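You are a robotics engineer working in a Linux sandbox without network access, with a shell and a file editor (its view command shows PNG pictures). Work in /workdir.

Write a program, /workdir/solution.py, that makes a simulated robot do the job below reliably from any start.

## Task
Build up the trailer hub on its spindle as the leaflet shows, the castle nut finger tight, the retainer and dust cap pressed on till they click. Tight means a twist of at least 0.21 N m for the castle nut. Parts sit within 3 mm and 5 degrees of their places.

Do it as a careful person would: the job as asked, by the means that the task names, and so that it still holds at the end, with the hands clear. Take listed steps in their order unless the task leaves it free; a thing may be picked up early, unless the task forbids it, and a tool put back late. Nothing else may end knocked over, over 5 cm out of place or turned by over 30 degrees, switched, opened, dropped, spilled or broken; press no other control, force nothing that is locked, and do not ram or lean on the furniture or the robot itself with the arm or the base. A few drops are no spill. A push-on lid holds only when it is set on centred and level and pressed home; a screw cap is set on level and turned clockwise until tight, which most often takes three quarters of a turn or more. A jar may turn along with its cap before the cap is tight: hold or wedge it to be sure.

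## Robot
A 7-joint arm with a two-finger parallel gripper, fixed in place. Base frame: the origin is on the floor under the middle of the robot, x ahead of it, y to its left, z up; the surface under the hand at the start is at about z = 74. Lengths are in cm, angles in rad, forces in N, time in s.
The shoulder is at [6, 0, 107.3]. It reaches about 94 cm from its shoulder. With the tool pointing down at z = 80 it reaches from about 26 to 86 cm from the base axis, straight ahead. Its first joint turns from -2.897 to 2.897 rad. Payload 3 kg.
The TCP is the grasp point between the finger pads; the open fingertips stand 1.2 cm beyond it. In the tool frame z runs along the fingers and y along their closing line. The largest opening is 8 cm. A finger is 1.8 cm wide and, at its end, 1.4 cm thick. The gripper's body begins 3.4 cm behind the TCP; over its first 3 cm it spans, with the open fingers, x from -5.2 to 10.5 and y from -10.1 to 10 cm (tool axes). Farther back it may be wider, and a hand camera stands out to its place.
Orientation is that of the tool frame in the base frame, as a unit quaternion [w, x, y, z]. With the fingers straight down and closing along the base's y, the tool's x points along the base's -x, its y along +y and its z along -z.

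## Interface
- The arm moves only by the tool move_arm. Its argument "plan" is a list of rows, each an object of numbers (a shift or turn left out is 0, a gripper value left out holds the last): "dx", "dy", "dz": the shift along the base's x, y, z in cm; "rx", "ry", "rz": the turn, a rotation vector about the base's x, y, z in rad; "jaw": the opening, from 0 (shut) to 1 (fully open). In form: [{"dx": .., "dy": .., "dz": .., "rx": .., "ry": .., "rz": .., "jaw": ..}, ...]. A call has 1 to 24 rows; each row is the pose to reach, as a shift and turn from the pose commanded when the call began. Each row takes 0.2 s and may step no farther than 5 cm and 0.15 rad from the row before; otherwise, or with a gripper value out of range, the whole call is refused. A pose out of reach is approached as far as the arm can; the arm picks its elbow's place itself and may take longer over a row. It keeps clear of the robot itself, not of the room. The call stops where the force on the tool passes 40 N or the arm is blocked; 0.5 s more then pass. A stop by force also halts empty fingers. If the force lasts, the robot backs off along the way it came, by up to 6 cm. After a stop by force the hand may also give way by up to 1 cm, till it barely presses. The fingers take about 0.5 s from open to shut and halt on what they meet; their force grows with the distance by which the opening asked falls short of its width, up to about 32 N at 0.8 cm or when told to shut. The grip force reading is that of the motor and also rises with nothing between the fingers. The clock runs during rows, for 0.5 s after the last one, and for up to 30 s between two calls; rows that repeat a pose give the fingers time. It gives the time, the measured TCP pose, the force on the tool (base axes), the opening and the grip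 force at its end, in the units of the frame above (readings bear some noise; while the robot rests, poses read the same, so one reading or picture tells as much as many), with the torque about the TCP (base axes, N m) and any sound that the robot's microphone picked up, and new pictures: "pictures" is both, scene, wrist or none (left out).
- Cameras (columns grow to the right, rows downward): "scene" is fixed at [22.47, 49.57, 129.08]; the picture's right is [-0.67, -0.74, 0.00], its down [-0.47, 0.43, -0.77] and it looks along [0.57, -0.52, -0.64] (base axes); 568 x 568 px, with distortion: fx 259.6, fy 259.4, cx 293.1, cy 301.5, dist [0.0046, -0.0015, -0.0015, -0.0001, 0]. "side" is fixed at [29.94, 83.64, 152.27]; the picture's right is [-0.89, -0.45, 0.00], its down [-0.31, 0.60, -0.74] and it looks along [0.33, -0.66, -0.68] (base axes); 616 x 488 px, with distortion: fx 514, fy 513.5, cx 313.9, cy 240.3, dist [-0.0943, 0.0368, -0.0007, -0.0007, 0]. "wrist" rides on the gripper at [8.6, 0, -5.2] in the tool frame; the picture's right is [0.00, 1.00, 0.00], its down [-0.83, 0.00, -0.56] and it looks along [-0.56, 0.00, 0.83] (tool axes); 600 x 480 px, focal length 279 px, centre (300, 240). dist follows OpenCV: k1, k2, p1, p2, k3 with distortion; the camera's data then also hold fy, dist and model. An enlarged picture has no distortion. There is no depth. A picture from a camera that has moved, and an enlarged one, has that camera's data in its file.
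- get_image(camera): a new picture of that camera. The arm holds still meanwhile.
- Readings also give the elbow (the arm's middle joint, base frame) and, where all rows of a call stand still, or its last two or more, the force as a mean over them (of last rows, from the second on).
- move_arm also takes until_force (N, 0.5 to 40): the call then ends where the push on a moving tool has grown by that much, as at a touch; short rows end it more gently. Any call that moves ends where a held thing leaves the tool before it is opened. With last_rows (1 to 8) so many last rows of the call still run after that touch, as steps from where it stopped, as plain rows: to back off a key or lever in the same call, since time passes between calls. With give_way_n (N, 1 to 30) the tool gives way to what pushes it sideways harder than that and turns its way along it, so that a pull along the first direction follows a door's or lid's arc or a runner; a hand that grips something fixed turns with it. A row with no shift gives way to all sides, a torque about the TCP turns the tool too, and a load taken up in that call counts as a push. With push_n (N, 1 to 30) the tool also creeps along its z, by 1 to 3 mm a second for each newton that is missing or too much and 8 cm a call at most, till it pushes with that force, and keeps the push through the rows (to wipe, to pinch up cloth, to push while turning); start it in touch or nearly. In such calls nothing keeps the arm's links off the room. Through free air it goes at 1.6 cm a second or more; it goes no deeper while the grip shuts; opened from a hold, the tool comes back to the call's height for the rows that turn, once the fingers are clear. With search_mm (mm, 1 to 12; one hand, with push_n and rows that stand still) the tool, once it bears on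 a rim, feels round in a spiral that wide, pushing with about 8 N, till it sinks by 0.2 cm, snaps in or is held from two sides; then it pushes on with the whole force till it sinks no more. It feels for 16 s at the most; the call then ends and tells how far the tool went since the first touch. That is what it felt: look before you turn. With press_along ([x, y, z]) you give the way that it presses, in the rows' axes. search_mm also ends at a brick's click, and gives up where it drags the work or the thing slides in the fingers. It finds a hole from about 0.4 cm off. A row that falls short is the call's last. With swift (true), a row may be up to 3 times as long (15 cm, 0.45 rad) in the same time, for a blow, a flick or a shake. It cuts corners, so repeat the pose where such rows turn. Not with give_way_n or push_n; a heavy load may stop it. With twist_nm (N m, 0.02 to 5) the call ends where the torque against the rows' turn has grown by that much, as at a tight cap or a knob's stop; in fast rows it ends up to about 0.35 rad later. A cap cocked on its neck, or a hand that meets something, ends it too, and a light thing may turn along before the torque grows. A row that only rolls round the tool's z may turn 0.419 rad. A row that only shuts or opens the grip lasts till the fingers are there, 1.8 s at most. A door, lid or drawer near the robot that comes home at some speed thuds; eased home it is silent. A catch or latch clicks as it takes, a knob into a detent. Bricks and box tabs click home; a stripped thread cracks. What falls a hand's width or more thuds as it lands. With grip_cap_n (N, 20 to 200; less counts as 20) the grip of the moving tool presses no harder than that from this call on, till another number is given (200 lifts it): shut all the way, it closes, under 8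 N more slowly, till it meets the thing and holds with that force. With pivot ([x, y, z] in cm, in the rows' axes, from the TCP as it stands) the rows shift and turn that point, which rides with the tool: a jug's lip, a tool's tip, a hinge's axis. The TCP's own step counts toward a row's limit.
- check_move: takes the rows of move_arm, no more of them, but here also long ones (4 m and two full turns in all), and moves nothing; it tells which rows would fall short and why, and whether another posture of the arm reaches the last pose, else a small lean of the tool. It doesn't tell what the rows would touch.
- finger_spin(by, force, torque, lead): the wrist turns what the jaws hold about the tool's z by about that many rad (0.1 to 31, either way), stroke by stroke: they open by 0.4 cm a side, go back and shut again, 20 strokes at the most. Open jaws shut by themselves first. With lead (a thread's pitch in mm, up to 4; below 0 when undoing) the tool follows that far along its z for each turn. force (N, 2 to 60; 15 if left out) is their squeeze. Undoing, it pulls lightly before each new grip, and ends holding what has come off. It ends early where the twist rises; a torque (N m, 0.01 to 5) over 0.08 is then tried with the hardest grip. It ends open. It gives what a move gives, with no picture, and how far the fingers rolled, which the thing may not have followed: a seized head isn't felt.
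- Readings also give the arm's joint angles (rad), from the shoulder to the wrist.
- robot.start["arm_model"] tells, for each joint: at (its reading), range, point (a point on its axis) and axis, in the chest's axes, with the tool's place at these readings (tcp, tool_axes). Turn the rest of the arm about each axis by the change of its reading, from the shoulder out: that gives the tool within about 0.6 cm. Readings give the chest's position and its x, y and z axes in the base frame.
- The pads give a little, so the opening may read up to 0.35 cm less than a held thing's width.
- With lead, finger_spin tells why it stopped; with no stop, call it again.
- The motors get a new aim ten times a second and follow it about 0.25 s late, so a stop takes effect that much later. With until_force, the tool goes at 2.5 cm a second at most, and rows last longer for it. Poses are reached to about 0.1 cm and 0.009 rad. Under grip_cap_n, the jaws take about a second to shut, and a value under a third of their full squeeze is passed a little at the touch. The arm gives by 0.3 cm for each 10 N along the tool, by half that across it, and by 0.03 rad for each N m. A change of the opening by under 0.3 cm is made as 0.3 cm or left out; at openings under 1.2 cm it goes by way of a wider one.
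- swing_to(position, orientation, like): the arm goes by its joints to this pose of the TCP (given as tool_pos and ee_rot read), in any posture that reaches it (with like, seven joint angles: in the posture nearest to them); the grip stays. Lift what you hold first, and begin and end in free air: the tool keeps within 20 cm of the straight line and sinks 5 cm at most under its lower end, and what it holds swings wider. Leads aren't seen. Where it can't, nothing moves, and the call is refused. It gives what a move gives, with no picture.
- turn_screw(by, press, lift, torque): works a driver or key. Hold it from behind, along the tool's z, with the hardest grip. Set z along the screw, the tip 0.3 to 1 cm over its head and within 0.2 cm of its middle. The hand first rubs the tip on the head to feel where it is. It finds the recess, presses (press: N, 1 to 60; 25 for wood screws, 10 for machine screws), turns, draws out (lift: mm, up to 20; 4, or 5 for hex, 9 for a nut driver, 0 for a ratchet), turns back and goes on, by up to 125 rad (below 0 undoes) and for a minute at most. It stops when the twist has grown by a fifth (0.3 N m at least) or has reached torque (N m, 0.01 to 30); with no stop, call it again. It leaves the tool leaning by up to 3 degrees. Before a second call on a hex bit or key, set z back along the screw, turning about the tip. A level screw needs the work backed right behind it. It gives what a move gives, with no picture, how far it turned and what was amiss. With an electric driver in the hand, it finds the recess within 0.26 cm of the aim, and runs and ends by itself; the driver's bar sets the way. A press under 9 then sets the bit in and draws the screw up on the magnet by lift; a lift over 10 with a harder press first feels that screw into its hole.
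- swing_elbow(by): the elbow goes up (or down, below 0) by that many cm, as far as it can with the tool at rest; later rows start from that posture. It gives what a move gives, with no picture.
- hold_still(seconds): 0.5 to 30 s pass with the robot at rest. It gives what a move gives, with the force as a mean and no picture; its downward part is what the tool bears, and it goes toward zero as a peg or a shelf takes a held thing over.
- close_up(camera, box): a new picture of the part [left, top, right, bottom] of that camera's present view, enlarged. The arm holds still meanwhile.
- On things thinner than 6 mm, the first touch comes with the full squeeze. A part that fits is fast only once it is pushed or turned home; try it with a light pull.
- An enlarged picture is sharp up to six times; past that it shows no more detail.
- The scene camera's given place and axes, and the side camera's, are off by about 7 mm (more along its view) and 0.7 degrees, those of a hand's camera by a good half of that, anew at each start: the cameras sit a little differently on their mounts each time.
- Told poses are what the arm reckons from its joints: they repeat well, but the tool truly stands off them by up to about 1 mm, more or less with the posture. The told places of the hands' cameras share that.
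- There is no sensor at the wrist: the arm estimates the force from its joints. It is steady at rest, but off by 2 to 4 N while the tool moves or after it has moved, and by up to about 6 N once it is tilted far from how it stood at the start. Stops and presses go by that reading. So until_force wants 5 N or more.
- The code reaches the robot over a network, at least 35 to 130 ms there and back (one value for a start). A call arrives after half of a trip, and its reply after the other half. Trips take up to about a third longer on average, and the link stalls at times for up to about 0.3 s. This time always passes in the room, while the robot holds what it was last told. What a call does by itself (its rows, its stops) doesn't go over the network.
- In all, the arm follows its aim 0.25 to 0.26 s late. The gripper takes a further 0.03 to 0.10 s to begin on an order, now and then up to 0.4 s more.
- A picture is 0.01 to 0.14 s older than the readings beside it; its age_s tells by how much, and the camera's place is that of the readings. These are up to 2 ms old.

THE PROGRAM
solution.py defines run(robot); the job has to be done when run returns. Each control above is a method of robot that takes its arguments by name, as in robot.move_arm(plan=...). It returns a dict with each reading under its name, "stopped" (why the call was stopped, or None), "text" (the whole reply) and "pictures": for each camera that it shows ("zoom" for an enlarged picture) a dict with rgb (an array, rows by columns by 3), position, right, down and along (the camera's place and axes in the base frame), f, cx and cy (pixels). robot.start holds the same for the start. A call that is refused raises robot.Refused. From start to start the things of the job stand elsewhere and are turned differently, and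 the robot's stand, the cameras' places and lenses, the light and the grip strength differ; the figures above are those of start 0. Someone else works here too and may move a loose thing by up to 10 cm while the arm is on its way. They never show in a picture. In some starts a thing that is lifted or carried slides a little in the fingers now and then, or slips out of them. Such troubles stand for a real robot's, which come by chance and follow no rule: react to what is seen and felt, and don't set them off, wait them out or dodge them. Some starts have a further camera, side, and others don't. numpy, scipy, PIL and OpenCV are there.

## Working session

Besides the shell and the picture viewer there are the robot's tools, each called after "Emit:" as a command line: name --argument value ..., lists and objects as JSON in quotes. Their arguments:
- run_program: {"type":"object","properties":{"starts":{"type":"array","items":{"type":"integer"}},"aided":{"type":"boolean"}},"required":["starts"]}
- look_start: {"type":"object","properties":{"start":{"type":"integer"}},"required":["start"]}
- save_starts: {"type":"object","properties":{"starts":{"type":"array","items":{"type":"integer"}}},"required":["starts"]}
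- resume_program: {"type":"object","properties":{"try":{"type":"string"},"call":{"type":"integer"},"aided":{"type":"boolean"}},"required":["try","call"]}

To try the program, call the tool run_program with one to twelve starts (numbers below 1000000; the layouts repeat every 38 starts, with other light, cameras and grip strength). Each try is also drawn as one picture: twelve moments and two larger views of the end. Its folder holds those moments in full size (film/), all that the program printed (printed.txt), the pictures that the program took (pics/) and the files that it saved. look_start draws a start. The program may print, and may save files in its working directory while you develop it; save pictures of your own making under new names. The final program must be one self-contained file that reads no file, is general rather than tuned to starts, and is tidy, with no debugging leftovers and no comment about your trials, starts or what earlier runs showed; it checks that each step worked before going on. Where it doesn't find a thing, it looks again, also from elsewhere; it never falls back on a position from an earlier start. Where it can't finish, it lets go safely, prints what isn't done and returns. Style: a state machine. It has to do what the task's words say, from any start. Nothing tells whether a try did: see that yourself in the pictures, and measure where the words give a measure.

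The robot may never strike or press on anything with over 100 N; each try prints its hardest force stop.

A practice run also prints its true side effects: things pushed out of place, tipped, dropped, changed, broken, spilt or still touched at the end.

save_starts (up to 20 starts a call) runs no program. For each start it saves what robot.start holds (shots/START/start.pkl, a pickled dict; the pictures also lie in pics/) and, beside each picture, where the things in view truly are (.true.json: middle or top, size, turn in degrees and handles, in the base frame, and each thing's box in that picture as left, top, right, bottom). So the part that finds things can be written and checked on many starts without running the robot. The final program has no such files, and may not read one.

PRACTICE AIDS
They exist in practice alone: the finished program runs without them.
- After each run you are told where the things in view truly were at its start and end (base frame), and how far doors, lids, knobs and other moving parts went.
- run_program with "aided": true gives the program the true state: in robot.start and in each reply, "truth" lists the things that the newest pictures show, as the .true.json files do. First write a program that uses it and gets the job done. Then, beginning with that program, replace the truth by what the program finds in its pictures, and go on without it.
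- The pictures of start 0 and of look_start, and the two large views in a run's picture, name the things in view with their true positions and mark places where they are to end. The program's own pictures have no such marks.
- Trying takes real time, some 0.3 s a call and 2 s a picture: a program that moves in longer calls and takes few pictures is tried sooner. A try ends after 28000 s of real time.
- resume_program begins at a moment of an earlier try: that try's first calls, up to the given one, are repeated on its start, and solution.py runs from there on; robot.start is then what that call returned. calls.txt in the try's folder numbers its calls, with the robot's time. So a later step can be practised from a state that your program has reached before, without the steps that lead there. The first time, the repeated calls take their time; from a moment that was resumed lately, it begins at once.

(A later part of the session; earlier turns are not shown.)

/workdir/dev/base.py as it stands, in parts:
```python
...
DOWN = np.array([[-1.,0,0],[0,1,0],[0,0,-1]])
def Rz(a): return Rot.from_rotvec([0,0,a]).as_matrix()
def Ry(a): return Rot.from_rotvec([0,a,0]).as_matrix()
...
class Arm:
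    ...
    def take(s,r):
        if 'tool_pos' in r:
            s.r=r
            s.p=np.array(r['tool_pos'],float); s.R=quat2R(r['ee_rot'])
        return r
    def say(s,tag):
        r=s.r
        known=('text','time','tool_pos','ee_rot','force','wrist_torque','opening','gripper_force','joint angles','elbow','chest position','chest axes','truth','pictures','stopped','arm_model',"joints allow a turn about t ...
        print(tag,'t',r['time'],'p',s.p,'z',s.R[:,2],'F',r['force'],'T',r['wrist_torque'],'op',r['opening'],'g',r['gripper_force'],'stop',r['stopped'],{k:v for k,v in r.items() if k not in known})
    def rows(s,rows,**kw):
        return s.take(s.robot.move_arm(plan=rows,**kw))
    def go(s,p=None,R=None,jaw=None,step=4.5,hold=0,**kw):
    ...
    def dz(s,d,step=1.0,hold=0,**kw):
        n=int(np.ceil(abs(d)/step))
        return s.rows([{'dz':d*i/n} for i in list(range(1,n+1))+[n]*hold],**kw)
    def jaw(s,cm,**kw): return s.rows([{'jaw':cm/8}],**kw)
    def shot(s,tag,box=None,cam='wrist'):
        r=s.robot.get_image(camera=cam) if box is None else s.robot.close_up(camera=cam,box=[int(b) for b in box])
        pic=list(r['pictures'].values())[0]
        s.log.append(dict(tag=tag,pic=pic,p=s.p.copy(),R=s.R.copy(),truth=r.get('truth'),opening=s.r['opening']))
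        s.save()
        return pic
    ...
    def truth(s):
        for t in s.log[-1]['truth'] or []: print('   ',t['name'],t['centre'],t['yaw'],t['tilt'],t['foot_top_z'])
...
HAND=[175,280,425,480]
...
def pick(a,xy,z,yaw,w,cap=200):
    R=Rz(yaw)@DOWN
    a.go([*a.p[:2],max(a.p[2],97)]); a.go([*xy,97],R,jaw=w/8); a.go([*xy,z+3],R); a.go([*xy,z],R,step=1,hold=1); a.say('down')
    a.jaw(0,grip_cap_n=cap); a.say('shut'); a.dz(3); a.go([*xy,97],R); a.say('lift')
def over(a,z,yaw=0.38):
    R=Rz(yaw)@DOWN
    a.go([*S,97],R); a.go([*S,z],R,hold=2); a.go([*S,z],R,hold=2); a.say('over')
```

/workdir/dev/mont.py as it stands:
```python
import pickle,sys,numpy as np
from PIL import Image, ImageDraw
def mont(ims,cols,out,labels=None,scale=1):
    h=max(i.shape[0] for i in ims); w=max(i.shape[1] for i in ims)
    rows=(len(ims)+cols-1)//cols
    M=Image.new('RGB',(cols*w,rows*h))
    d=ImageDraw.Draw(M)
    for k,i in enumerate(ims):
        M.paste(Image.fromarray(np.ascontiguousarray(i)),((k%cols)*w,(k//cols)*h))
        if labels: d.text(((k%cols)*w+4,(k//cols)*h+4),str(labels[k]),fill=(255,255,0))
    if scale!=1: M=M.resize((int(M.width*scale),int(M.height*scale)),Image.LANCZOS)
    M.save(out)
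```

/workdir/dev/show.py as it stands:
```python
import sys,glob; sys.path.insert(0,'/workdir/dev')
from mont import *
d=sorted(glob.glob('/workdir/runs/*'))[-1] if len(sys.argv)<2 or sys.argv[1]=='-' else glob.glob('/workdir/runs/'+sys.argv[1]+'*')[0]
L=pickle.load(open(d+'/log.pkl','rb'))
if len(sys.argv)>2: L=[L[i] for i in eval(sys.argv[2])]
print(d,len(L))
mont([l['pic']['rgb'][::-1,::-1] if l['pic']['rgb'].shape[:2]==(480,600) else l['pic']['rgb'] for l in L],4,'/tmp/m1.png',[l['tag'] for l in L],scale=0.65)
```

```bash
cd /workdir; python3 dev/show.py; grep -v '^    ' $(ls -d runs/* | tail -1)/printed.txt | cut -c1-170| head -24
```

```text
/workdir/runs/006_start0 13
down t 48.0 p [78.41 21.38 80.92] z [-0.023  0.008 -1.   ] F [5.2, -0.3, 6.4] T [0.26, 0.84, 0.01] op 7.55 g 0.1 stop None {}
shut t 49.5 p [78.42 21.36 80.87] z [-0.023  0.008 -1.   ] F [4.2, -0.8, 5.8] T [0.52, 0.94, 0.06] op 5.59 g 32.4 stop None {'mean force': [4.58, -0.64, 6.15]}
lift t 52.3 p [78.27 21.39 96.96] z [-0.006 -0.001 -1.   ] F [0.3, 0.8, -7.2] T [0.07, 0.08, 0.06] op 5.59 g 32.4 stop None {}
over t 56.6 p [68.1  25.05 94.98] z [ 0.002 -0.002 -1.   ] F [0.8, 0.8, -7.2] T [0.08, 0.11, -0.09] op 5.59 g 31.9 stop None {'mean force': [0.89, 0.74, -7.23]}
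lowered t 61.8 p [68.03 25.03 85.19] z [ 0.003 -0.004 -1.   ] F [-0.5, -0.5, -3.8] T [0.12, -0.04, 0.07] op 5.59 g 31.8 stop stopped in row 22: the force on the tool chan
lowered t 63.0 p [68.05 25.04 85.19] z [ 0.004 -0.001 -1.   ] F [1.1, -0.4, -6.9] T [0.15, -0.01, 0.13] op 5.59 g 32.0 stop stopped in row 3: the force on the tool change
lowered t 64.1 p [68.05 25.04 85.19] z [ 0.004  0.001 -1.   ] F [0.5, 1.0, -5.0] T [0.31, 0.05, -0.01] op 5.59 g 32.5 stop stopped in row 3: the force on the tool changed
open t 65.8 p [68.06 25.04 85.21] z [ 0.004  0.001 -1.   ] F [1.1, 0.6, -0.6] T [-0.03, 0.25, -0.04] op 6.99 g 0.1 stop None {'mean force': [0.6, 0.39, -1.55]}
down t 72.9 p [52.91 20.41 75.83] z [-0.004  0.001 -1.   ] F [0.3, -0.1, 0.9] T [0.08, 0.13, 0.07] op 6.5 g 0.0 stop None {}
shut t 74.5 p [52.9  20.41 75.83] z [-0.004  0.001 -1.   ] F [0.6, -0.3, 0.6] T [0.08, 0.03, 0.09] op 4.3 g 32.7 stop None {'mean force': [0.5, -0.22, 0.69]}
lift t 77.2 p [52.9  20.46 96.95] z [-0.002  0.002 -1.   ] F [0.4, 0.5, -1.6] T [0.12, 0.1, 0.12] op 4.3 g 32.0 stop None {}
over t 81.5 p [68.03 25.06 89.96] z [ 0.002  0.    -1.   ] F [-0.4, -0.1, -0.7] T [0.17, 0.09, 0.07] op 4.3 g 32.2 stop None {'mean force': [-0.45, -0.1, -0.71]}
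lowered t 84.6 p [68.05 25.06 87.63] z [ 0.004 -0.001 -1.   ] F [0.7, -0.2, 1.1] T [0.17, 0.07, -0.06] op 4.3 g 31.5 stop stopped in row 12: the force on the tool changed
open t 85.7 p [68.04 25.05 87.62] z [ 0.004 -0.001 -1.   ] F [0.5, -1.1, 0.4] T [0.24, 0.04, -0.08] op 6.01 g 0.1 stop None {'mean force': [0.52, -0.81, 0.53]}
down t 92.2 p [68.84  8.27 76.37] z [-0.001 -0.004 -1.   ] F [1.1, -1.1, 1.3] T [0.28, 0.23, -0.04] op 6.01 g 0.1 stop None {}
shut t 93.7 p [68.84  8.27 76.38] z [-0.001 -0.004 -1.   ] F [1.1, -1.0, 1.3] T [0.28, 0.24, -0.05] op 3.7 g 32.3 stop None {'mean force': [1.13, -1.07, 1.32]}
lift t 96.3 p [68.77  8.23 97.  ] z [-0.001 -0.004 -1.   ] F [1.4, -1.0, -0.6] T [0.15, 0.23, -0.11] op 3.7 g 32.0 stop None {}
over t 100.6 p [68.06 25.04 89.49] z [ 0.    -0.002 -1.   ] F [0.4, -0.1, -0.4] T [0.17, 0.07, 0.15] op 3.7 g 31.9 stop None {'mean force': [0.43, -0.11, -0.46]}
lowered t 103.2 p [68.07 25.05 87.63] z [ 0.    -0.002 -1.   ] F [0.9, -1.2, 2.1] T [0.3, 0.16, 0.06] op 3.7 g 32.3 stop stopped in row 10: the force on the tool changed 
open t 104.3 p [68.   25.02 87.6 ] z [ 0.    -0.002 -1.   ] F [1.4, 0.1, 1.4] T [0.13, 0.17, 0.02] op 5.0 g 0.0 stop None {'mean force': [1.12, -0.45, 1.77]}
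```

View /tmp/m1.png

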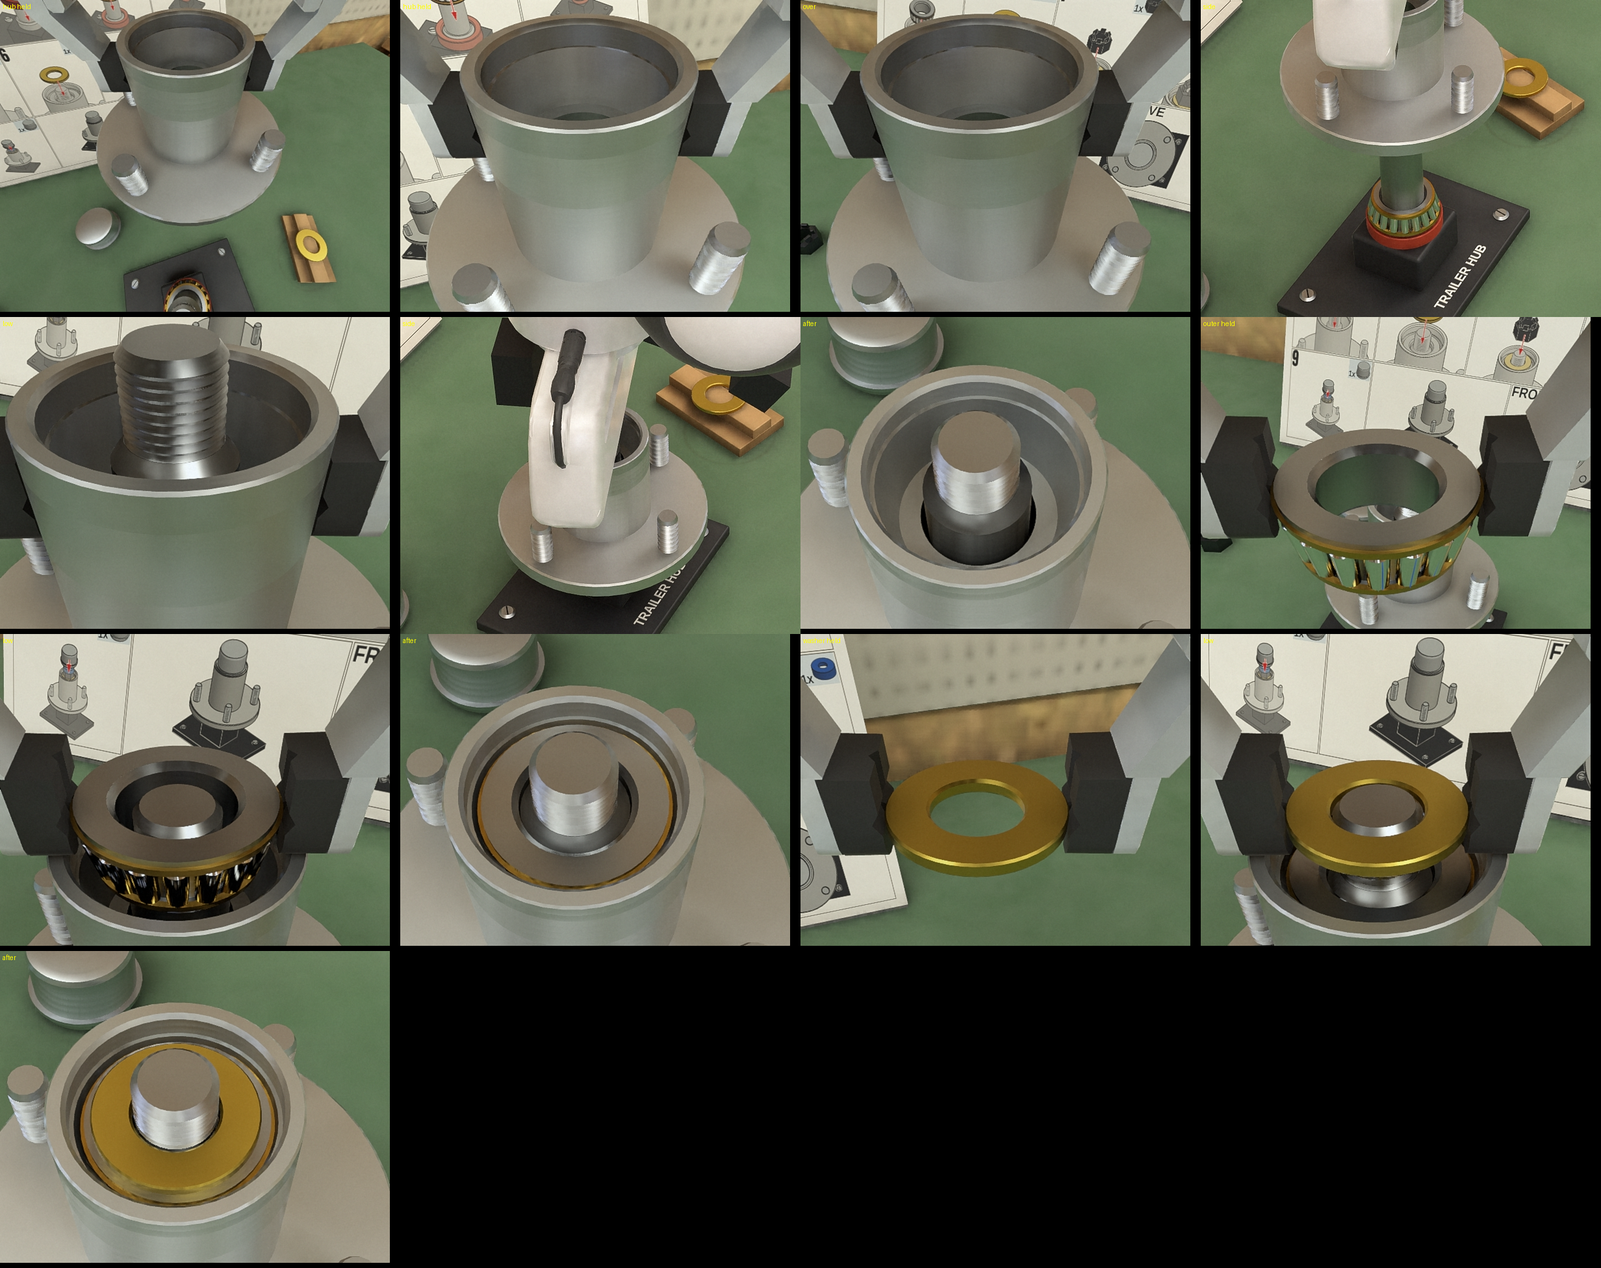

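```bash
cd /workdir; cat dev/base.py > solution.py; cat >> solution.py <<'EOF'
def run(robot):
    a=Arm(robot); a.take(robot.hold_still(seconds=0.5))
    pick(a,[72.15,47.18],75.8,np.radians(49),6); a.shot('nut held',HAND)
    over(a,89.5)
    a.dz(-1.5,step=0.15,until_force=6); a.say('lowered'); a.shot('low',HAND)
    for k in range(3):
        a.take(robot.finger_spin(by=31,force=15,torque=0.3,lead=1.5)); a.say('spin'); print(a.r['text'][:600]); a.shot('spun',HAND); 
        print([t for t in a.log[-1]['truth'] if 'castle' in t['name']])
        if a.r['stopped']: break
    a.jaw(5); a.say('open'); a.go([*S,95]); a.shot('after',[225,170,375,290]); a.truth()
EOF
```

```text
(no output)
```

Emit:
resume_program --try "runs/006_start0" --call 92 --aided true

```text
start 0: the program ran to its end; ended at 128 s after 19 calls; force stops 0; side effects: none; picture: runs/007_start0/film.png
truly, at the start (base frame, cm): grease seal middle [65.9, 40.1, 74.4], turned -76.0 degrees; taper bearing middle [54.8, 38.3, 74.7], turned -135.0 degrees; wheel hub middle [78.3, 21.4, 78.0], turned 174.0 degrees; taper bearing middle [53.0, 20.4, 74.8], turned 64.0 degrees; spindle washer middle [68.8, 8.2, 75.7], turned 73.0 degrees; castle nut middle [72.2, 47.2, 74.9], turned 79.0 degrees; nut retainer middle [51.6, 10.5, 74.5], turned 12.0 degrees; dust cap middle [79.3, 34.3, 75.6], turned 13.0 degrees
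truly, at the end (base frame, cm): grease seal middle [68.0, 25.0, 78.2], turned -130.0 degrees; taper bearing middle [68.0, 25.0, 79.5], turned -157.0 degrees; wheel hub middle [68.0, 25.0, 82.4], turned -147.0 degrees; taper bearing middle [68.0, 25.0, 85.0], turned 65.0 degrees; spindle washer middle [68.0, 25.0, 85.9], turned 112.0 degrees; castle nut middle [72.2, 47.2, 74.9], turned 79.0 degrees; nut retainer middle [51.6, 10.5, 74.5], turned 12.0 degrees; dust cap middle [79.3, 34.3, 75.6], turned 13.0 degrees; washer rest middle [68.8, 8.2, 74.8], turned -17.0 degrees; leaflet middle [100.6, 30.0, 87.3], turned -90.0 degrees
01 -0.003 -1.   ] F [0.3, -0.2, -0.2] T [0.26, 0.05, 0.12] op 0.0 g 25.2 stop None {'mean force': [0.42, -0.12, -0.19]}
lift t 115.4 p [71.79 46.79 90.93] z [ 0.006  0.005 -1.   ] F [1.2, -1.1, 0.0] T [0.23, 0.14, 0.06] op 0.0 g 24.3 stop None {'out of reach, approached as far as the arm can': 'row 2 (row 2: the arm is stretched; short by 2.0 cm and 0.0 rad)'}
over t 120.4 p [68.06 25.02 89.52] z [ 0.003 -0.004 -1.   ] F [1.0, 0.8, 0.8] T [-0.1, 0.25, 0.08] op 0.0 g 24.9 stop None {'mean force': [0.99, 0.8, 0.83]}
lowered t 123.0 p [68.06 25.04 88.46] z [ 0.003 -0.004 -1.   ] F [0.6, 0.6, 1.5] T [-0.07, 0.1, 0.19] op 0.0 g 25.0 stop stopped in row 10: the force on the tool changed by as much as was asked; the commanded pose now lies on the row's line, as far along as the tool got {'stopped in row 10': "the force on the tool changed by as much as was asked; the commanded pose now lies on the row's line, as far along as the tool got"}
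spin t 125.2 p [68.07 25.04 88.46] z [ 0.003 -0.004 -1.   ] F [0.5, 0.6, 1.4] T [-0.06, 0.08, 0.18] op 0.0 g 25.0 stop the jaws are shut, and hold nothing {'mean force': [0.54, 0.66, 1.52], 'fingers rolled': 0.0, 'strokes': 0}
time: 125.2
tool_pos: [68.07, 25.04, 88.46]
ee_rot: [0.001, -0.188, 0.982, -0.002]
force: [0.5, 0.6, 1.4]
mean force: [0.54, 0.66, 1.52]
wrist_torque: [-0.06, 0.08, 0.18]
opening: 0.0
gripper_force: 25.0
joint angles: [0.454, 0.585, -0.079, 1.733, 0.054, 0.824, -0.028]
elbow: [28.1, 10.1, 129.11]
chest position: [-0.01, 0.01, 107.29]
chest axes: [[1.0, 0.0, 0.0], [0.0, 1.0, 0.0], [0.0, 0.0, 1.0]]
fingers rolled: 0.0
strokes: 0
stopped: the jaws are shut, and hold nothing
[{'name': 'castle nut', 'centre': [72.2, 47.2, 74.9], 'size': [2.9, 3.3, 1.8], 'yaw': 79.0, 'tilt': 0, 'foot_top_z': [74.0, 75.8]}]
open t 126.5 p [68.07 25.04 88.46] z [ 0.003 -0.004 -1.   ] F [0.6, 0.6, 1.5] T [-0.06, 0.09, 0.18] op 4.96 g 0.0 stop None {'mean force': [0.55, 0.65, 1.5]}
    grease seal [68.0, 25.0, 78.2] -130.0 0 [77.8, 78.7]
    taper bearing [68.0, 25.0, 79.5] -157.0 0 [78.7, 80.2]
    wheel hub [68.0, 25.0, 82.4] -147.0 0 [78.3, 86.4]
    taper bearing [68.0, 25.0, 85.0] 65.0 180 [84.2, 85.7]
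    spindle washer [68.0, 25.0, 85.9] 112.0 0 [85.7, 86.0]
    castle nut [72.2, 47.2, 74.9] 79.0 0 [74.0, 75.8]
    nut retainer [51.6, 10.5, 74.5] 12.0 0 [74.0, 75.0]
    dust cap [79.3, 34.3, 75.6] 13.0 0 [74.0, 77.3]
    washer rest [68.8, 8.2, 74.8] -17.0 0 [74.0, 75.6]
    leaflet [100.6, 30.0, 87.3] -90.0 0 [74.0, 100.5]
```

```bash
cd /workdir; python3 dev/show.py; grep -v '^    ' $(ls -d runs/* | tail -1)/printed.txt | cut -c1-500| head -50; tail -3 $(ls -d runs/* | tail -1)/calls.txt
```

```text
/workdir/runs/007_start0 4
down t 111.9 p [71.73 46.54 81.9 ] z [-0.001 -0.003 -1.   ] F [0.4, -0.1, -0.2] T [0.25, 0.06, 0.11] op 6.01 g 0.0 stop None {'out of reach, approached as far as the arm can': 'row 3 (row 3: the arm is stretched; short by 0.9 cm and 0.0 rad)'}
shut t 113.2 p [71.73 46.53 81.91] z [-0.001 -0.003 -1.   ] F [0.3, -0.2, -0.2] T [0.26, 0.05, 0.12] op 0.0 g 25.2 stop None {'mean force': [0.42, -0.12, -0.19]}
lift t 115.4 p [71.79 46.79 90.93] z [ 0.006  0.005 -1.   ] F [1.2, -1.1, 0.0] T [0.23, 0.14, 0.06] op 0.0 g 24.3 stop None {'out of reach, approached as far as the arm can': 'row 2 (row 2: the arm is stretched; short by 2.0 cm and 0.0 rad)'}
over t 120.4 p [68.06 25.02 89.52] z [ 0.003 -0.004 -1.   ] F [1.0, 0.8, 0.8] T [-0.1, 0.25, 0.08] op 0.0 g 24.9 stop None {'mean force': [0.99, 0.8, 0.83]}
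lowered t 123.0 p [68.06 25.04 88.46] z [ 0.003 -0.004 -1.   ] F [0.6, 0.6, 1.5] T [-0.07, 0.1, 0.19] op 0.0 g 25.0 stop stopped in row 10: the force on the tool changed by as much as was asked; the commanded pose now lies on the row's line, as far along as the tool got {'stopped in row 10': "the force on the tool changed by as much as was asked; the commanded pose now lies on the row's line, as far along as the tool got"}
spin t 125.2 p [68.07 25.04 88.46] z [ 0.003 -0.004 -1.   ] F [0.5, 0.6, 1.4] T [-0.06, 0.08, 0.18] op 0.0 g 25.0 stop the jaws are shut, and hold nothing {'mean force': [0.54, 0.66, 1.52], 'fingers rolled': 0.0, 'strokes': 0}
time: 125.2
tool_pos: [68.07, 25.04, 88.46]
ee_rot: [0.001, -0.188, 0.982, -0.002]
force: [0.5, 0.6, 1.4]
mean force: [0.54, 0.66, 1.52]
wrist_torque: [-0.06, 0.08, 0.18]
opening: 0.0
gripper_force: 25.0
joint angles: [0.454, 0.585, -0.079, 1.733, 0.054, 0.824, -0.028]
elbow: [28.1, 10.1, 129.11]
chest position: [-0.01, 0.01, 107.29]
chest axes: [[1.0, 0.0, 0.0], [0.0, 1.0, 0.0], [0.0, 0.0, 1.0]]
fingers rolled: 0.0
strokes: 0
stopped: the jaws are shut, and hold nothing
[{'name': 'castle nut', 'centre': [72.2, 47.2, 74.9], 'size': [2.9, 3.3, 1.8], 'yaw': 79.0, 'tilt': 0, 'foot_top_z': [74.0, 75.8]}]
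open t 126.5 p [68.07 25.04 88.46] z [ 0.003 -0.004 -1.   ] F [0.6, 0.6, 1.5] T [-0.06, 0.09, 0.18] op 4.96 g 0.0 stop None {'mean force': [0.55, 0.65, 1.5]}
109 126.5 s move_arm
110 127.5 s move_arm
111 127.6 s close_up
```

View /tmp/m1.png

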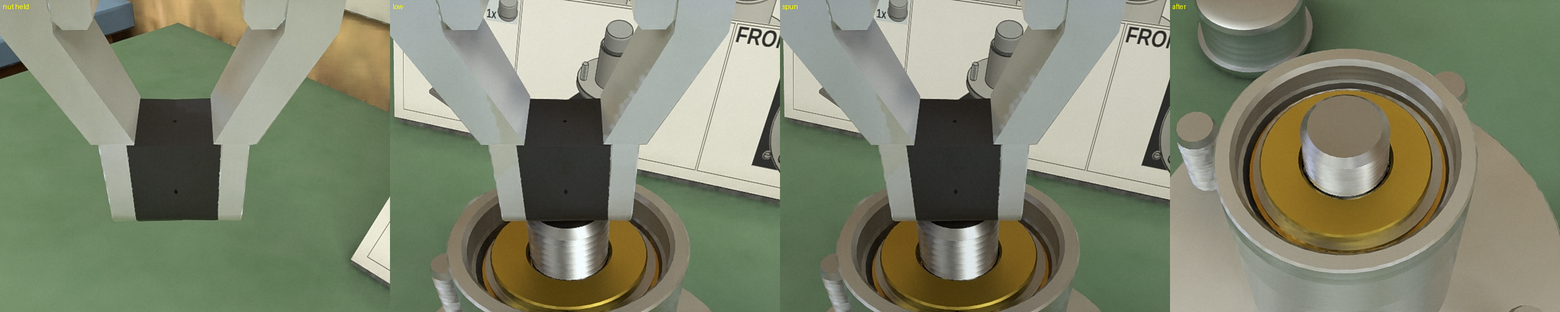

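```bash
cd /workdir; cat dev/base.py > solution.py; cat >> solution.py <<'EOF'
def run(robot):
    a=Arm(robot); a.take(robot.hold_still(seconds=0.5))
    xy=np.array([72.15,47.18]); yaw=np.radians(49); t=0.28
    R=Rz(yaw)@Ry(-t)@DOWN
    a.go([*xy,95],R,jaw=6/8); a.go([*xy,79],R); a.go([*xy,75.7],R,step=1,hold=1); a.say('down')
    a.jaw(0); a.say('shut'); a.dz(3); a.shot('tilted',HAND)
    xy=np.array([62,42.]); a.go([*xy,78.7],R); a.dz(-4,step=0.3,until_force=6); a.say('set'); a.jaw(6); a.dz(5)
    pick(a,xy,75.8,np.radians(49),6); a.shot('nut held',HAND); a.truth()
    over(a,89.5)
    a.dz(-1.5,step=0.15,until_force=6); a.say('lowered'); a.shot('low',HAND)
    for k in range(3):
        a.take(robot.finger_spin(by=31,force=15,torque=0.3,lead=1.5)); a.say('spin'); a.shot('spun',HAND); 
        print([t for t in a.log[-1]['truth'] if 'castle' in t['name']])
        if a.r['stopped']: break
    a.jaw(5); a.say('open'); a.go([*S,95]); a.shot('after',[225,170,375,290]); 
EOF
```

```text
(no output)
```

Emit:
resume_program --try "runs/006_start0" --call 92 --aided true

```text
start 0: the program ran to its end; ended at 268 s after 31 calls; force stops 0; side effects: none; picture: runs/008_start0/film.png
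truly, at the start (base frame, cm): grease seal middle [65.9, 40.1, 74.4], turned -76.0 degrees; taper bearing middle [54.8, 38.3, 74.7], turned -135.0 degrees; wheel hub middle [78.3, 21.4, 78.0], turned 174.0 degrees; taper bearing middle [53.0, 20.4, 74.8], turned 64.0 degrees; spindle washer middle [68.8, 8.2, 75.7], turned 73.0 degrees; castle nut middle [72.2, 47.2, 74.9], turned 79.0 degrees; nut retainer middle [51.6, 10.5, 74.5], turned 12.0 degrees; dust cap middle [79.3, 34.3, 75.6], turned 13.0 degrees
truly, at the end (base frame, cm): wheel hub middle [68.0, 25.0, 82.4], turned -147.0 degrees; taper bearing middle [68.0, 25.0, 85.0], turned 65.0 degrees; spindle washer middle [68.0, 25.0, 85.9], turned 112.0 degrees; castle nut middle [68.0, 25.0, 86.9], turned -81.0 degrees; nut retainer middle [51.6, 10.5, 74.5], turned 12.0 degrees; dust cap middle [79.3, 34.3, 75.6], turned 13.0 degrees; washer rest middle [68.8, 8.2, 74.8], turned -17.0 degrees; leaflet middle [100.6, 30.0, 87.3], turned -90.0 degrees
long as the tool got {'stopped in row 13': "the force on the tool changed by as much as was asked; the commanded pose now lies on the row's line, as far along as the tool got"}
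down t 126.4 p [62.   41.95 75.81] z [-0.005 -0.002 -1.   ] F [0.2, 0.4, 0.2] T [-0.03, 0.07, -0.06] op 6.01 g 0.0 stop None {}
shut t 127.9 p [62.05 41.98 75.81] z [-0.001 -0.003 -1.   ] F [1.1, -0.2, 0.8] T [0.07, 0.06, -0.06] op 2.8 g 32.1 stop None {'mean force': [0.81, 0.18, 0.45]}
lift t 130.7 p [61.95 41.93 97.03] z [-0.001 -0.003 -1.   ] F [0.7, -0.1, -0.9] T [0.09, 0.04, -0.06] op 2.8 g 32.0 stop None {}
    wheel hub [68.0, 25.0, 82.4] -147.0 0 [78.3, 86.4]
    taper bearing [68.0, 25.0, 85.0] 65.0 180 [84.2, 85.7]
    spindle washer [68.0, 25.0, 85.9] 112.0 0 [85.7, 86.0]
    castle nut [62.1, 42.0, 96.2] 79.0 0 [95.3, 97.1]
    nut retainer [51.6, 10.5, 74.5] 12.0 0 [74.0, 75.0]
    dust cap [79.3, 34.3, 75.6] 13.0 0 [74.0, 77.3]
    washer rest [68.8, 8.2, 74.8] -17.0 0 [74.0, 75.6]
    leaflet [100.6, 30.0, 87.3] -90.0 0 [74.0, 100.5]
over t 134.8 p [68.04 25.05 89.47] z [-0.002 -0.002 -1.   ] F [1.6, 0.7, 0.0] T [-0.08, 0.02, 0.07] op 2.8 g 32.1 stop None {'mean force': [1.29, 0.33, -0.15]}
lowered t 136.8 p [68.04 25.05 88.96] z [-0.002 -0.002 -1.   ] F [-0.2, -0.8, 0.9] T [0.03, -0.02, -0.03] op 2.8 g 32.0 stop stopped in row 7: the force on the tool changed by as much as was asked; the commanded pose now lies on the row's line, as far along as the tool got {'stopped in row 7': "the force on the tool changed by as much as was asked; the commanded pose now lies on the row's line, as far along as the tool got"}
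spin t 197.8 p [67.99 25.01 88.59] z [-0.006  0.005 -1.   ] F [2.2, -0.6, -1.0] T [0.11, 0.16, 0.07] op 4.4 g 0.1 stop None {'mean force': [1.96, -0.48, -0.71], 'fingers rolled': 17.977, 'strokes': 7}
[{'name': 'castle nut', 'centre': [68.0, 25.0, 87.3], 'size': [2.9, 3.3, 1.8], 'yaw': 102.0, 'tilt': 0, 'foot_top_z': [86.4, 88.2]}]
spin t 266.0 p [68.03 24.99 88.05] z [ 0.002  0.01  -1.   ] F [0.2, -0.1, 0.0] T [0.04, 0.01, -0.01] op 4.41 g 0.1 stop the twist at the wrist rose to the torque asked for {'mean force': [0.23, -0.09, 0.1], 'fingers rolled': 14.87, 'strokes': 7}
[{'name': 'castle nut', 'centre': [68.0, 25.0, 86.9], 'size': [2.9, 3.3, 1.8], 'yaw': -81.0, 'tilt': 0, 'foot_top_z': [86.0, 87.8]}]
open t 267.1 p [68.03 24.99 88.05] z [ 0.002  0.01  -1.   ] F [0.2, -0.2, 0.0] T [0.05, 0.0, -0.01] op 5.01 g 0.1 stop None {'mean force': [0.15, -0.19, 0.05]}
```

```bash
cd /workdir; python3 dev/show.py; grep -v '^    ' $(ls -d runs/* | tail -1)/printed.txt | cut -c1-200| head -5; tail -30 $(ls -d runs/* | tail -1)/calls.txt | tr '\n' ';'
```

```text
/workdir/runs/008_start0 6
down t 111.4 p [72.12 47.2  75.63] z [ 0.179  0.208 -0.962] F [0.1, -1.7, 0.0] T [0.17, 0.15, 0.07] op 6.01 g 0.0 stop None {}
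shut t 112.4 p [72.12 47.2  75.62] z [ 0.179  0.208 -0.962] F [0.0, -1.6, 0.0] T [0.18, 0.16, 0.07] op 2.81 g 31.7 stop None {'mean force': [0.07, -1.64, 0.02]}
set t 118.2 p [62.09 42.03 75.63] z [ 0.179  0.208 -0.962] F [-0.4, -1.3, 1.3] T [0.22, -0.07, 0.07] op 2.81 g 32.4 stop stopped in row 13: the force on the tool changed by as much as was asked; the c
down t 126.4 p [62.   41.95 75.81] z [-0.005 -0.002 -1.   ] F [0.2, 0.4, 0.2] T [-0.03, 0.07, -0.06] op 6.01 g 0.0 stop None {}
shut t 127.9 p [62.05 41.98 75.81] z [-0.001 -0.003 -1.   ] F [1.1, -0.2, 0.8] T [0.07, 0.06, -0.06] op 2.8 g 32.1 stop None {'mean force': [0.81, 0.18, 0.45]}
94 108.4 s move_arm;95 109.8 s move_arm;96 111.4 s move_arm;97 112.4 s move_arm;98 113.6 s move_arm;99 113.7 s close_up;100 114.9 s move_arm;101 118.2 s move_arm;102 119.3 s move_arm;103 120.8 s move_arm;104 122.2 s move_arm;105 123.2 s move_arm;106 124.8 s move_arm;107 126.4 s move_arm;108 127.9 s move_arm;109 129.1 s move_arm;110 130.7 s move_arm;111 130.8 s close_up;112 132.2 s move_arm;113 133.6 s move_arm;114 134.8 s move_arm;115 136.8 s move_arm;116 136.8 s close_up;117 197.8 s finger_spin;118 197.9 s close_up;119 266.0 s finger_spin;120 266.1 s close_up;121 267.1 s move_arm;122 268.0 s move_arm;123 268.1 s close_up;
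```

View /tmp/m1.png

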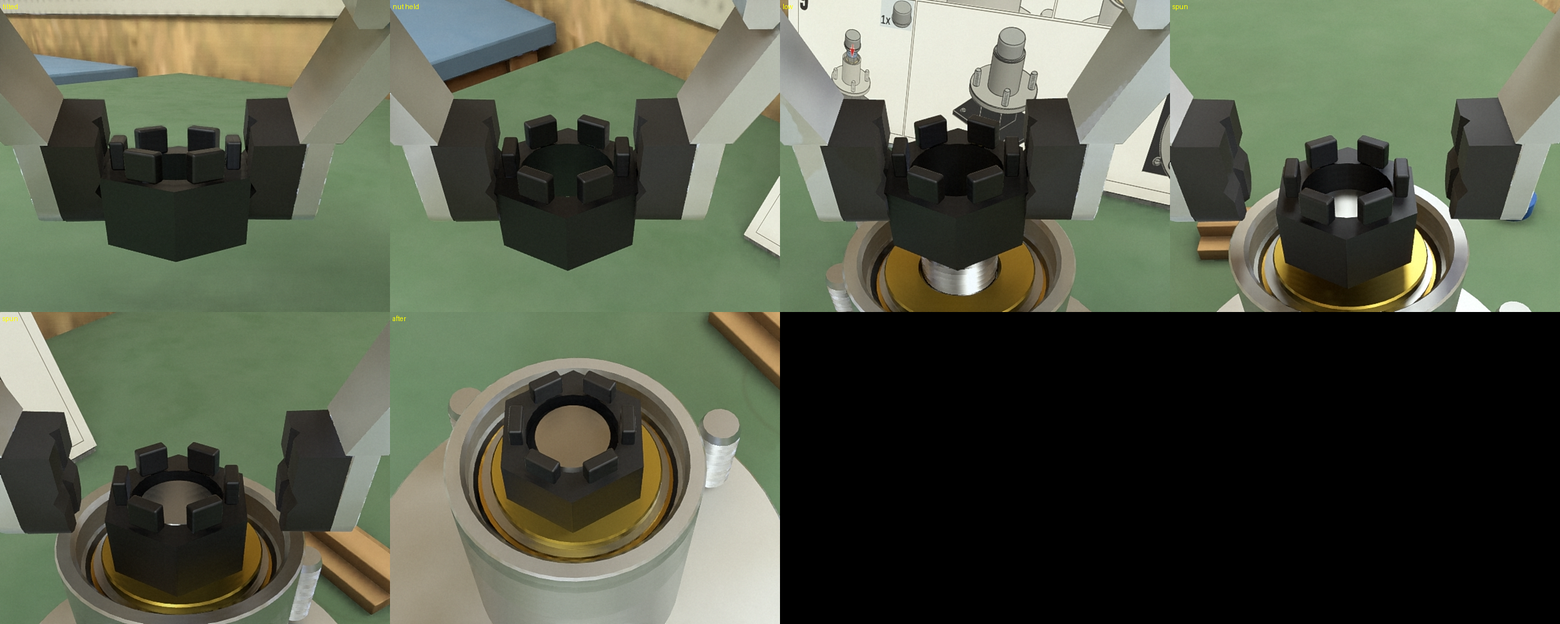

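```bash
cd /workdir; cat dev/base.py > solution.py; cat >> solution.py <<'EOF'
def tr(a,n): print([t for t in a.log[-1]['truth'] if n in t['name']])
def run(robot):
    a=Arm(robot); a.take(robot.hold_still(seconds=0.5))
    pick(a,[51.56,10.52],75.4,0.2,5.5); a.shot('held',HAND)
    over(a,90)
    a.dz(-2,step=0.15,until_force=6); a.say('lowered'); a.shot('low',HAND); tr(a,'retainer')
    for f in (8,14,20,26,30):
        a.rows([{}]*8,push_n=f); a.say('push%d'%f)
    a.shot('pushed',HAND); tr(a,'retainer')
    a.jaw(5); a.say('open'); a.go([*S,95]); a.shot('after',[225,170,375,290]); tr(a,'retainer')
    pick(a,[79.24,34.25],76.6,1.0,7); a.shot('held',HAND)
    over(a,92)
    a.dz(-4.5,step=0.2,until_force=6); a.say('lowered'); a.shot('low',HAND); tr(a,'cap')
    for f in (8,14,20,26,30):
        a.rows([{}]*8,push_n=f); a.say('push%d'%f)
    a.shot('pushed',HAND); tr(a,'cap')
    a.jaw(7); a.say('open'); a.go([*S,95]); a.shot('after',[225,170,375,290]); tr(a,'cap')
EOF
```

```text
(no output)
```

Emit:
resume_program --try "runs/008_start0" --call 123 --aided true

```text
start 0: the program ran to its end; ended at 333 s after 45 calls; force stops 0; side effects: none; picture: runs/009_start0/film.png
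truly, at the start (base frame, cm): grease seal middle [65.9, 40.1, 74.4], turned -76.0 degrees; taper bearing middle [54.8, 38.3, 74.7], turned -135.0 degrees; wheel hub middle [78.3, 21.4, 78.0], turned 174.0 degrees; taper bearing middle [53.0, 20.4, 74.8], turned 64.0 degrees; spindle washer middle [68.8, 8.2, 75.7], turned 73.0 degrees; castle nut middle [72.2, 47.2, 74.9], turned 79.0 degrees; nut retainer middle [51.6, 10.5, 74.5], turned 12.0 degrees; dust cap middle [79.3, 34.3, 75.6], turned 13.0 degrees
truly, at the end (base frame, cm): wheel hub middle [68.0, 25.0, 82.4], turned -147.0 degrees; taper bearing middle [68.0, 25.0, 85.0], turned 65.0 degrees; spindle washer middle [68.0, 25.0, 85.9], turned 112.0 degrees; castle nut middle [68.0, 25.0, 86.9], turned -81.0 degrees; nut retainer middle [68.0, 25.0, 88.0], turned 22.0 degrees; dust cap middle [79.3, 34.3, 75.6], turned 13.0 degrees; washer rest middle [68.8, 8.2, 74.8], turned -17.0 degrees; leaflet middle [100.6, 30.0, 87.3], turned -90.0 degrees
0 stop None {'out of reach, approached as far as the arm can': 'row 3 (row 3: the arm is stretched; short by 0.9 cm and 0.0 rad)'}
shut t 308.2 p [78.87 34.03 80.08] z [-0.001  0.002 -1.   ] F [0.6, -1.7, 0.9] T [0.32, 0.05, 0.06] op 0.0 g 23.0 stop None {'mean force': [0.59, -1.59, 0.83]}
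lift t 310.6 p [78.97 34.1  92.37] z [ 0.002  0.001 -1.   ] F [1.2, 0.3, 0.1] T [0.19, 0.02, 0.06] op 0.0 g 23.0 stop None {'out of reach, approached as far as the arm can': 'row 3 (row 3: the arm is stretched; short by 1.2 cm and 0.0 rad)'}
over t 315.3 p [68.12 25.03 92.07] z [ 0.002  0.    -1.   ] F [0.2, -0.5, 0.3] T [0.08, -0.02, -0.05] op 0.0 g 22.8 stop None {'mean force': [0.22, -0.69, 0.47]}
lowered t 318.8 p [68.1  25.06 89.73] z [ 0.002  0.    -1.   ] F [0.5, 0.2, 2.4] T [-0.1, 0.07, 0.07] op 0.0 g 23.6 stop stopped in row 15: the force on the tool changed by as much as was asked; the commanded pose now lies on the row's line, as far along as the tool got {'stopped in row 15': "the force on the tool changed by as much as was asked; the commanded pose now lies on the row's line, as far along as the tool got"}
[{'name': 'dust cap', 'centre': [79.3, 34.3, 75.6], 'size': [5.2, 5.2, 3.3], 'yaw': 13.0, 'tilt': 0, 'foot_top_z': [74.0, 77.3]}]
push8 t 321.1 p [68.11 25.06 89.73] z [ 0.002  0.    -1.   ] F [-1.7, -0.7, 9.0] T [-0.12, 0.14, 0.07] op 0.0 g 22.6 stop None {'mean force': [-1.25, -0.45, 7.56]}
push14 t 323.4 p [68.12 25.07 89.73] z [ 0.004  0.001 -1.   ] F [-4.0, -1.5, 14.8] T [-0.16, 0.19, 0.05] op 0.0 g 23.4 stop None {'mean force': [-3.5, -1.34, 13.6]}
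push20 t 325.6 p [68.11 25.1  89.73] z [ 0.004  0.001 -1.   ] F [-6.2, -2.0, 20.1] T [-0.19, 0.24, 0.03] op 0.0 g 22.9 stop None {'mean force': [-5.96, -2.15, 19.53]}
push26 t 327.8 p [68.11 25.11 89.73] z [ 0.004  0.001 -1.   ] F [-8.1, -3.2, 25.4] T [-0.19, 0.3, 0.02] op 0.0 g 22.6 stop None {'mean force': [-8.14, -3.07, 25.24]}
push30 t 329.9 p [68.11 25.11 89.73] z [ 0.006  0.003 -1.   ] F [-7.7, -2.3, 30.0] T [-0.22, 0.36, 0.05] op 0.0 g 22.5 stop None {'mean force': [-7.58, -2.25, 29.48]}
[{'name': 'dust cap', 'centre': [79.3, 34.3, 75.6], 'size': [5.2, 5.2, 3.3], 'yaw': 13.0, 'tilt': 0, 'foot_top_z': [74.0, 77.3]}]
open t 332.2 p [68.11 25.14 89.72] z [ 0.002  0.    -1.   ] F [0.9, -0.5, 0.6] T [-0.03, 0.17, 0.02] op 7.0 g 0.0 stop None {'mean force': [0.92, -0.53, 0.8]}
[{'name': 'dust cap', 'centre': [79.3, 34.3, 75.6], 'size': [5.2, 5.2, 3.3], 'yaw': 13.0, 'tilt': 0, 'foot_top_z': [74.0, 77.3]}]
```

```bash
cd /workdir; python3 dev/show.py; grep -v '^    ' $(ls -d runs/* | tail -1)/printed.txt | cut -c1-260| head -16; cat $(ls -d runs/* | tail -1)/calls.txt | tail -48| tr '\n' ';'
```

```text
/workdir/runs/009_start0 8
down t 275.4 p [51.6  10.56 75.44] z [ 0.004  0.    -1.   ] F [0.9, 0.0, 0.4] T [0.16, 0.1, 0.22] op 5.52 g 0.1 stop None {}
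shut t 276.9 p [51.59 10.57 75.45] z [ 0.004  0.    -1.   ] F [0.9, 0.0, 0.4] T [0.17, 0.1, 0.21] op 3.21 g 31.8 stop None {'mean force': [0.95, -0.03, 0.4]}
lift t 279.7 p [51.55 10.51 97.02] z [-0.004  0.002 -1.   ] F [0.0, -0.7, -1.8] T [0.12, 0.05, 0.11] op 3.21 g 32.4 stop None {}
over t 284.7 p [68.13 25.08 89.98] z [-0.002 -0.002 -1.   ] F [1.0, 0.6, 0.1] T [-0.02, 0.14, 0.11] op 3.21 g 32.3 stop None {'mean force': [1.07, 0.6, 0.09]}
lowered t 286.8 p [68.08 25.04 89.26] z [-0.002 -0.002 -1.   ] F [-1.1, -0.9, 1.4] T [0.14, 0.02, 0.02] op 3.19 g 32.0 stop stopped in row 7: the force on the tool changed by as much as was asked; the commanded pose now lies on the row's line, as far along as 
[{'name': 'nut retainer', 'centre': [68.0, 25.0, 88.3], 'size': [3.3, 3.3, 1.0], 'yaw': 22.0, 'tilt': 1, 'foot_top_z': [87.8, 88.8]}]
push8 t 289.0 p [68.09 25.05 89.06] z [ 0.002 -0.002 -1.   ] F [-3.9, -2.6, 6.9] T [0.25, -0.02, 0.06] op 3.21 g 31.4 stop None {'mean force': [-3.5, -2.38, 6.05]}
push14 t 291.2 p [68.11 25.05 89.05] z [ 0.004  0.001 -1.   ] F [-6.4, -3.5, 13.9] T [0.22, 0.02, 0.05] op 3.21 g 32.5 stop None {'mean force': [-6.19, -3.43, 13.39]}
push20 t 293.4 p [68.19 25.11 88.83] z [ 0.004  0.001 -1.   ] F [-7.1, -3.7, 20.0] T [0.06, 0.12, 0.07] op 3.21 g 31.8 stop None {'mean force': [-7.04, -3.76, 18.71]}
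push26 t 295.6 p [68.14 25.06 88.71] z [ 0.008  0.002 -1.   ] F [-10.3, -5.3, 27.2] T [0.25, 0.34, 0.1] op 3.21 g 32.1 stop None {'mean force': [-8.89, -4.69, 24.77], 'heard': 'snap'}
push30 t 297.8 p [68.14 25.06 88.71] z [ 0.006  0.003 -1.   ] F [-11.4, -5.7, 29.1] T [0.27, 0.35, 0.09] op 3.21 g 32.3 stop None {'mean force': [-11.46, -5.79, 29.51]}
[{'name': 'nut retainer', 'centre': [68.0, 25.0, 88.0], 'size': [3.3, 3.3, 1.0], 'yaw': 22.0, 'tilt': 0, 'foot_top_z': [87.5, 88.5]}]
open t 299.8 p [68.14 25.06 88.7 ] z [ 0.006  0.003 -1.   ] F [0.8, -0.2, 0.5] T [0.15, 0.15, 0.07] op 5.0 g 0.0 stop None {'mean force': [1.04, -0.48, 0.51]}
[{'name': 'nut retainer', 'centre': [68.0, 25.0, 88.0], 'size': [3.3, 3.3, 1.0], 'yaw': 22.0, 'tilt': 0, 'foot_top_z': [87.5, 88.5]}]
down t 307.0 p [78.87 34.03 80.13] z [ 0.  0. -1.] F [0.7, -1.3, 1.4] T [0.25, 0.12, 0.05] op 7.0 g 0.0 stop None {'out of reach, approached as far as the arm can': 'row 3 (row 3: the arm is stretched; short by 0.9 cm and 0.0 rad)'}
shut t 308.2 p [78.87 34.03 80.08] z [-0.001  0.002 -1.   ] F [0.6, -1.7, 0.9] T [0.32, 0.05, 0.06] op 0.0 g 23.0 stop None {'mean force': [0.59, -1.59, 0.83]}
121 267.1 s move_arm;122 268.0 s move_arm;123 268.1 s close_up;124 269.3 s hold_still;125 270.1 s move_arm;126 272.2 s move_arm;127 273.8 s move_arm;128 275.4 s move_arm;129 276.9 s move_arm;130 278.1 s move_arm;131 279.7 s move_arm;132 279.8 s close_up;133 282.1 s move_arm;134 283.5 s move_arm;135 284.7 s move_arm;136 286.8 s move_arm;137 286.8 s close_up;138 289.0 s move_arm;139 291.2 s move_arm;140 293.4 s move_arm;141 295.6 s move_arm;142 297.8 s move_arm;143 297.9 s close_up;144 299.8 s move_arm;145 300.8 s move_arm;146 300.9 s close_up;147 302.4 s move_arm;148 304.3 s move_arm;149 305.7 s move_arm;150 307.0 s move_arm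;151 308.2 s move_arm;152 309.4 s move_arm;153 310.6 s move_arm;154 310.7 s close_up;155 312.7 s move_arm;156 314.1 s move_arm;157 315.3 s move_arm;158 318.8 s move_arm;159 318.9 s close_up;160 321.1 s move_arm;161 323.4 s move_arm;162 325.6 s move_arm;163 327.8 s move_arm;164 329.9 s move_arm;165 330.0 s close_up;166 332.2 s move_arm;167 333.4 s move_arm;168 333.4 s close_up;
```

View /tmp/m1.png

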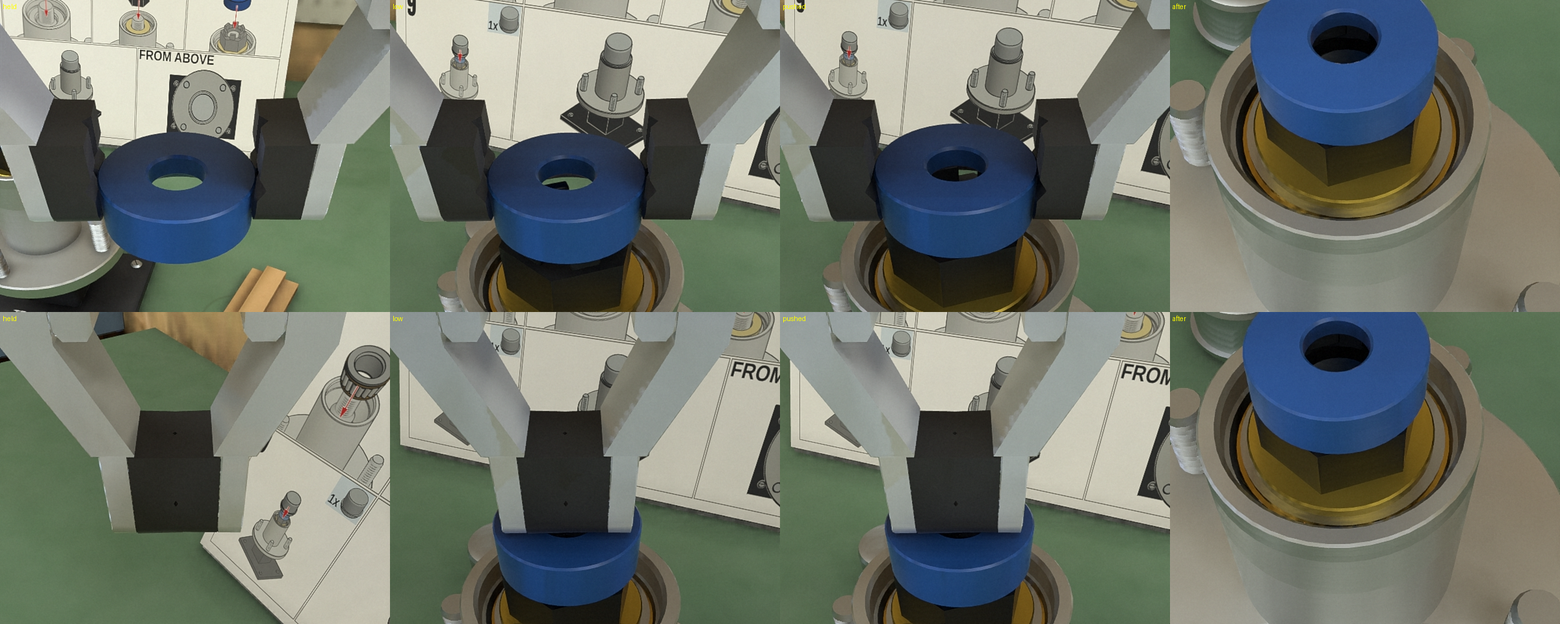

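```bash
cd /workdir; cat dev/base.py > solution.py; cat >> solution.py <<'EOF'
def tr(a,n): print([t for t in a.log[-1]['truth'] if n in t['name']])
def run(robot):
    a=Arm(robot); a.take(robot.hold_still(seconds=0.5))
    xy=np.array([79.24,34.25]); yaw=-0.3; t=0.25
    R=Rz(yaw)@Ry(-t)@DOWN
    a.go([75,34,95],R,jaw=7/8); a.go([*xy,81],R); a.go([*xy,76.7],R,step=1,hold=1); a.say('down')
    a.jaw(0); a.say('shut'); a.dz(3); a.shot('tilted',HAND)
    xy=np.array([62,42.]); a.go([74,40,95],R); a.go([*xy,95],R); a.go([*xy,78.7],R); a.dz(-3,step=0.3,until_force=6); a.say('set'); a.jaw(7); a.dz(5)
    pick(a,xy,76.6,0.7,7); a.shot('held',HAND)
    over(a,92)
    a.dz(-4.5,step=0.2,until_force=6); a.say('lowered'); a.shot('low',HAND); tr(a,'cap')
    for f in (8,14,20,26,30):
        a.rows([{}]*8,push_n=f); a.say('push%d'%f)
    a.shot('pushed',HAND); tr(a,'cap')
    a.jaw(7); a.say('open'); a.go([*S,95]); a.shot('after',[225,190,375,310]); tr(a,'cap')
EOF
```

```text
(no output)
```

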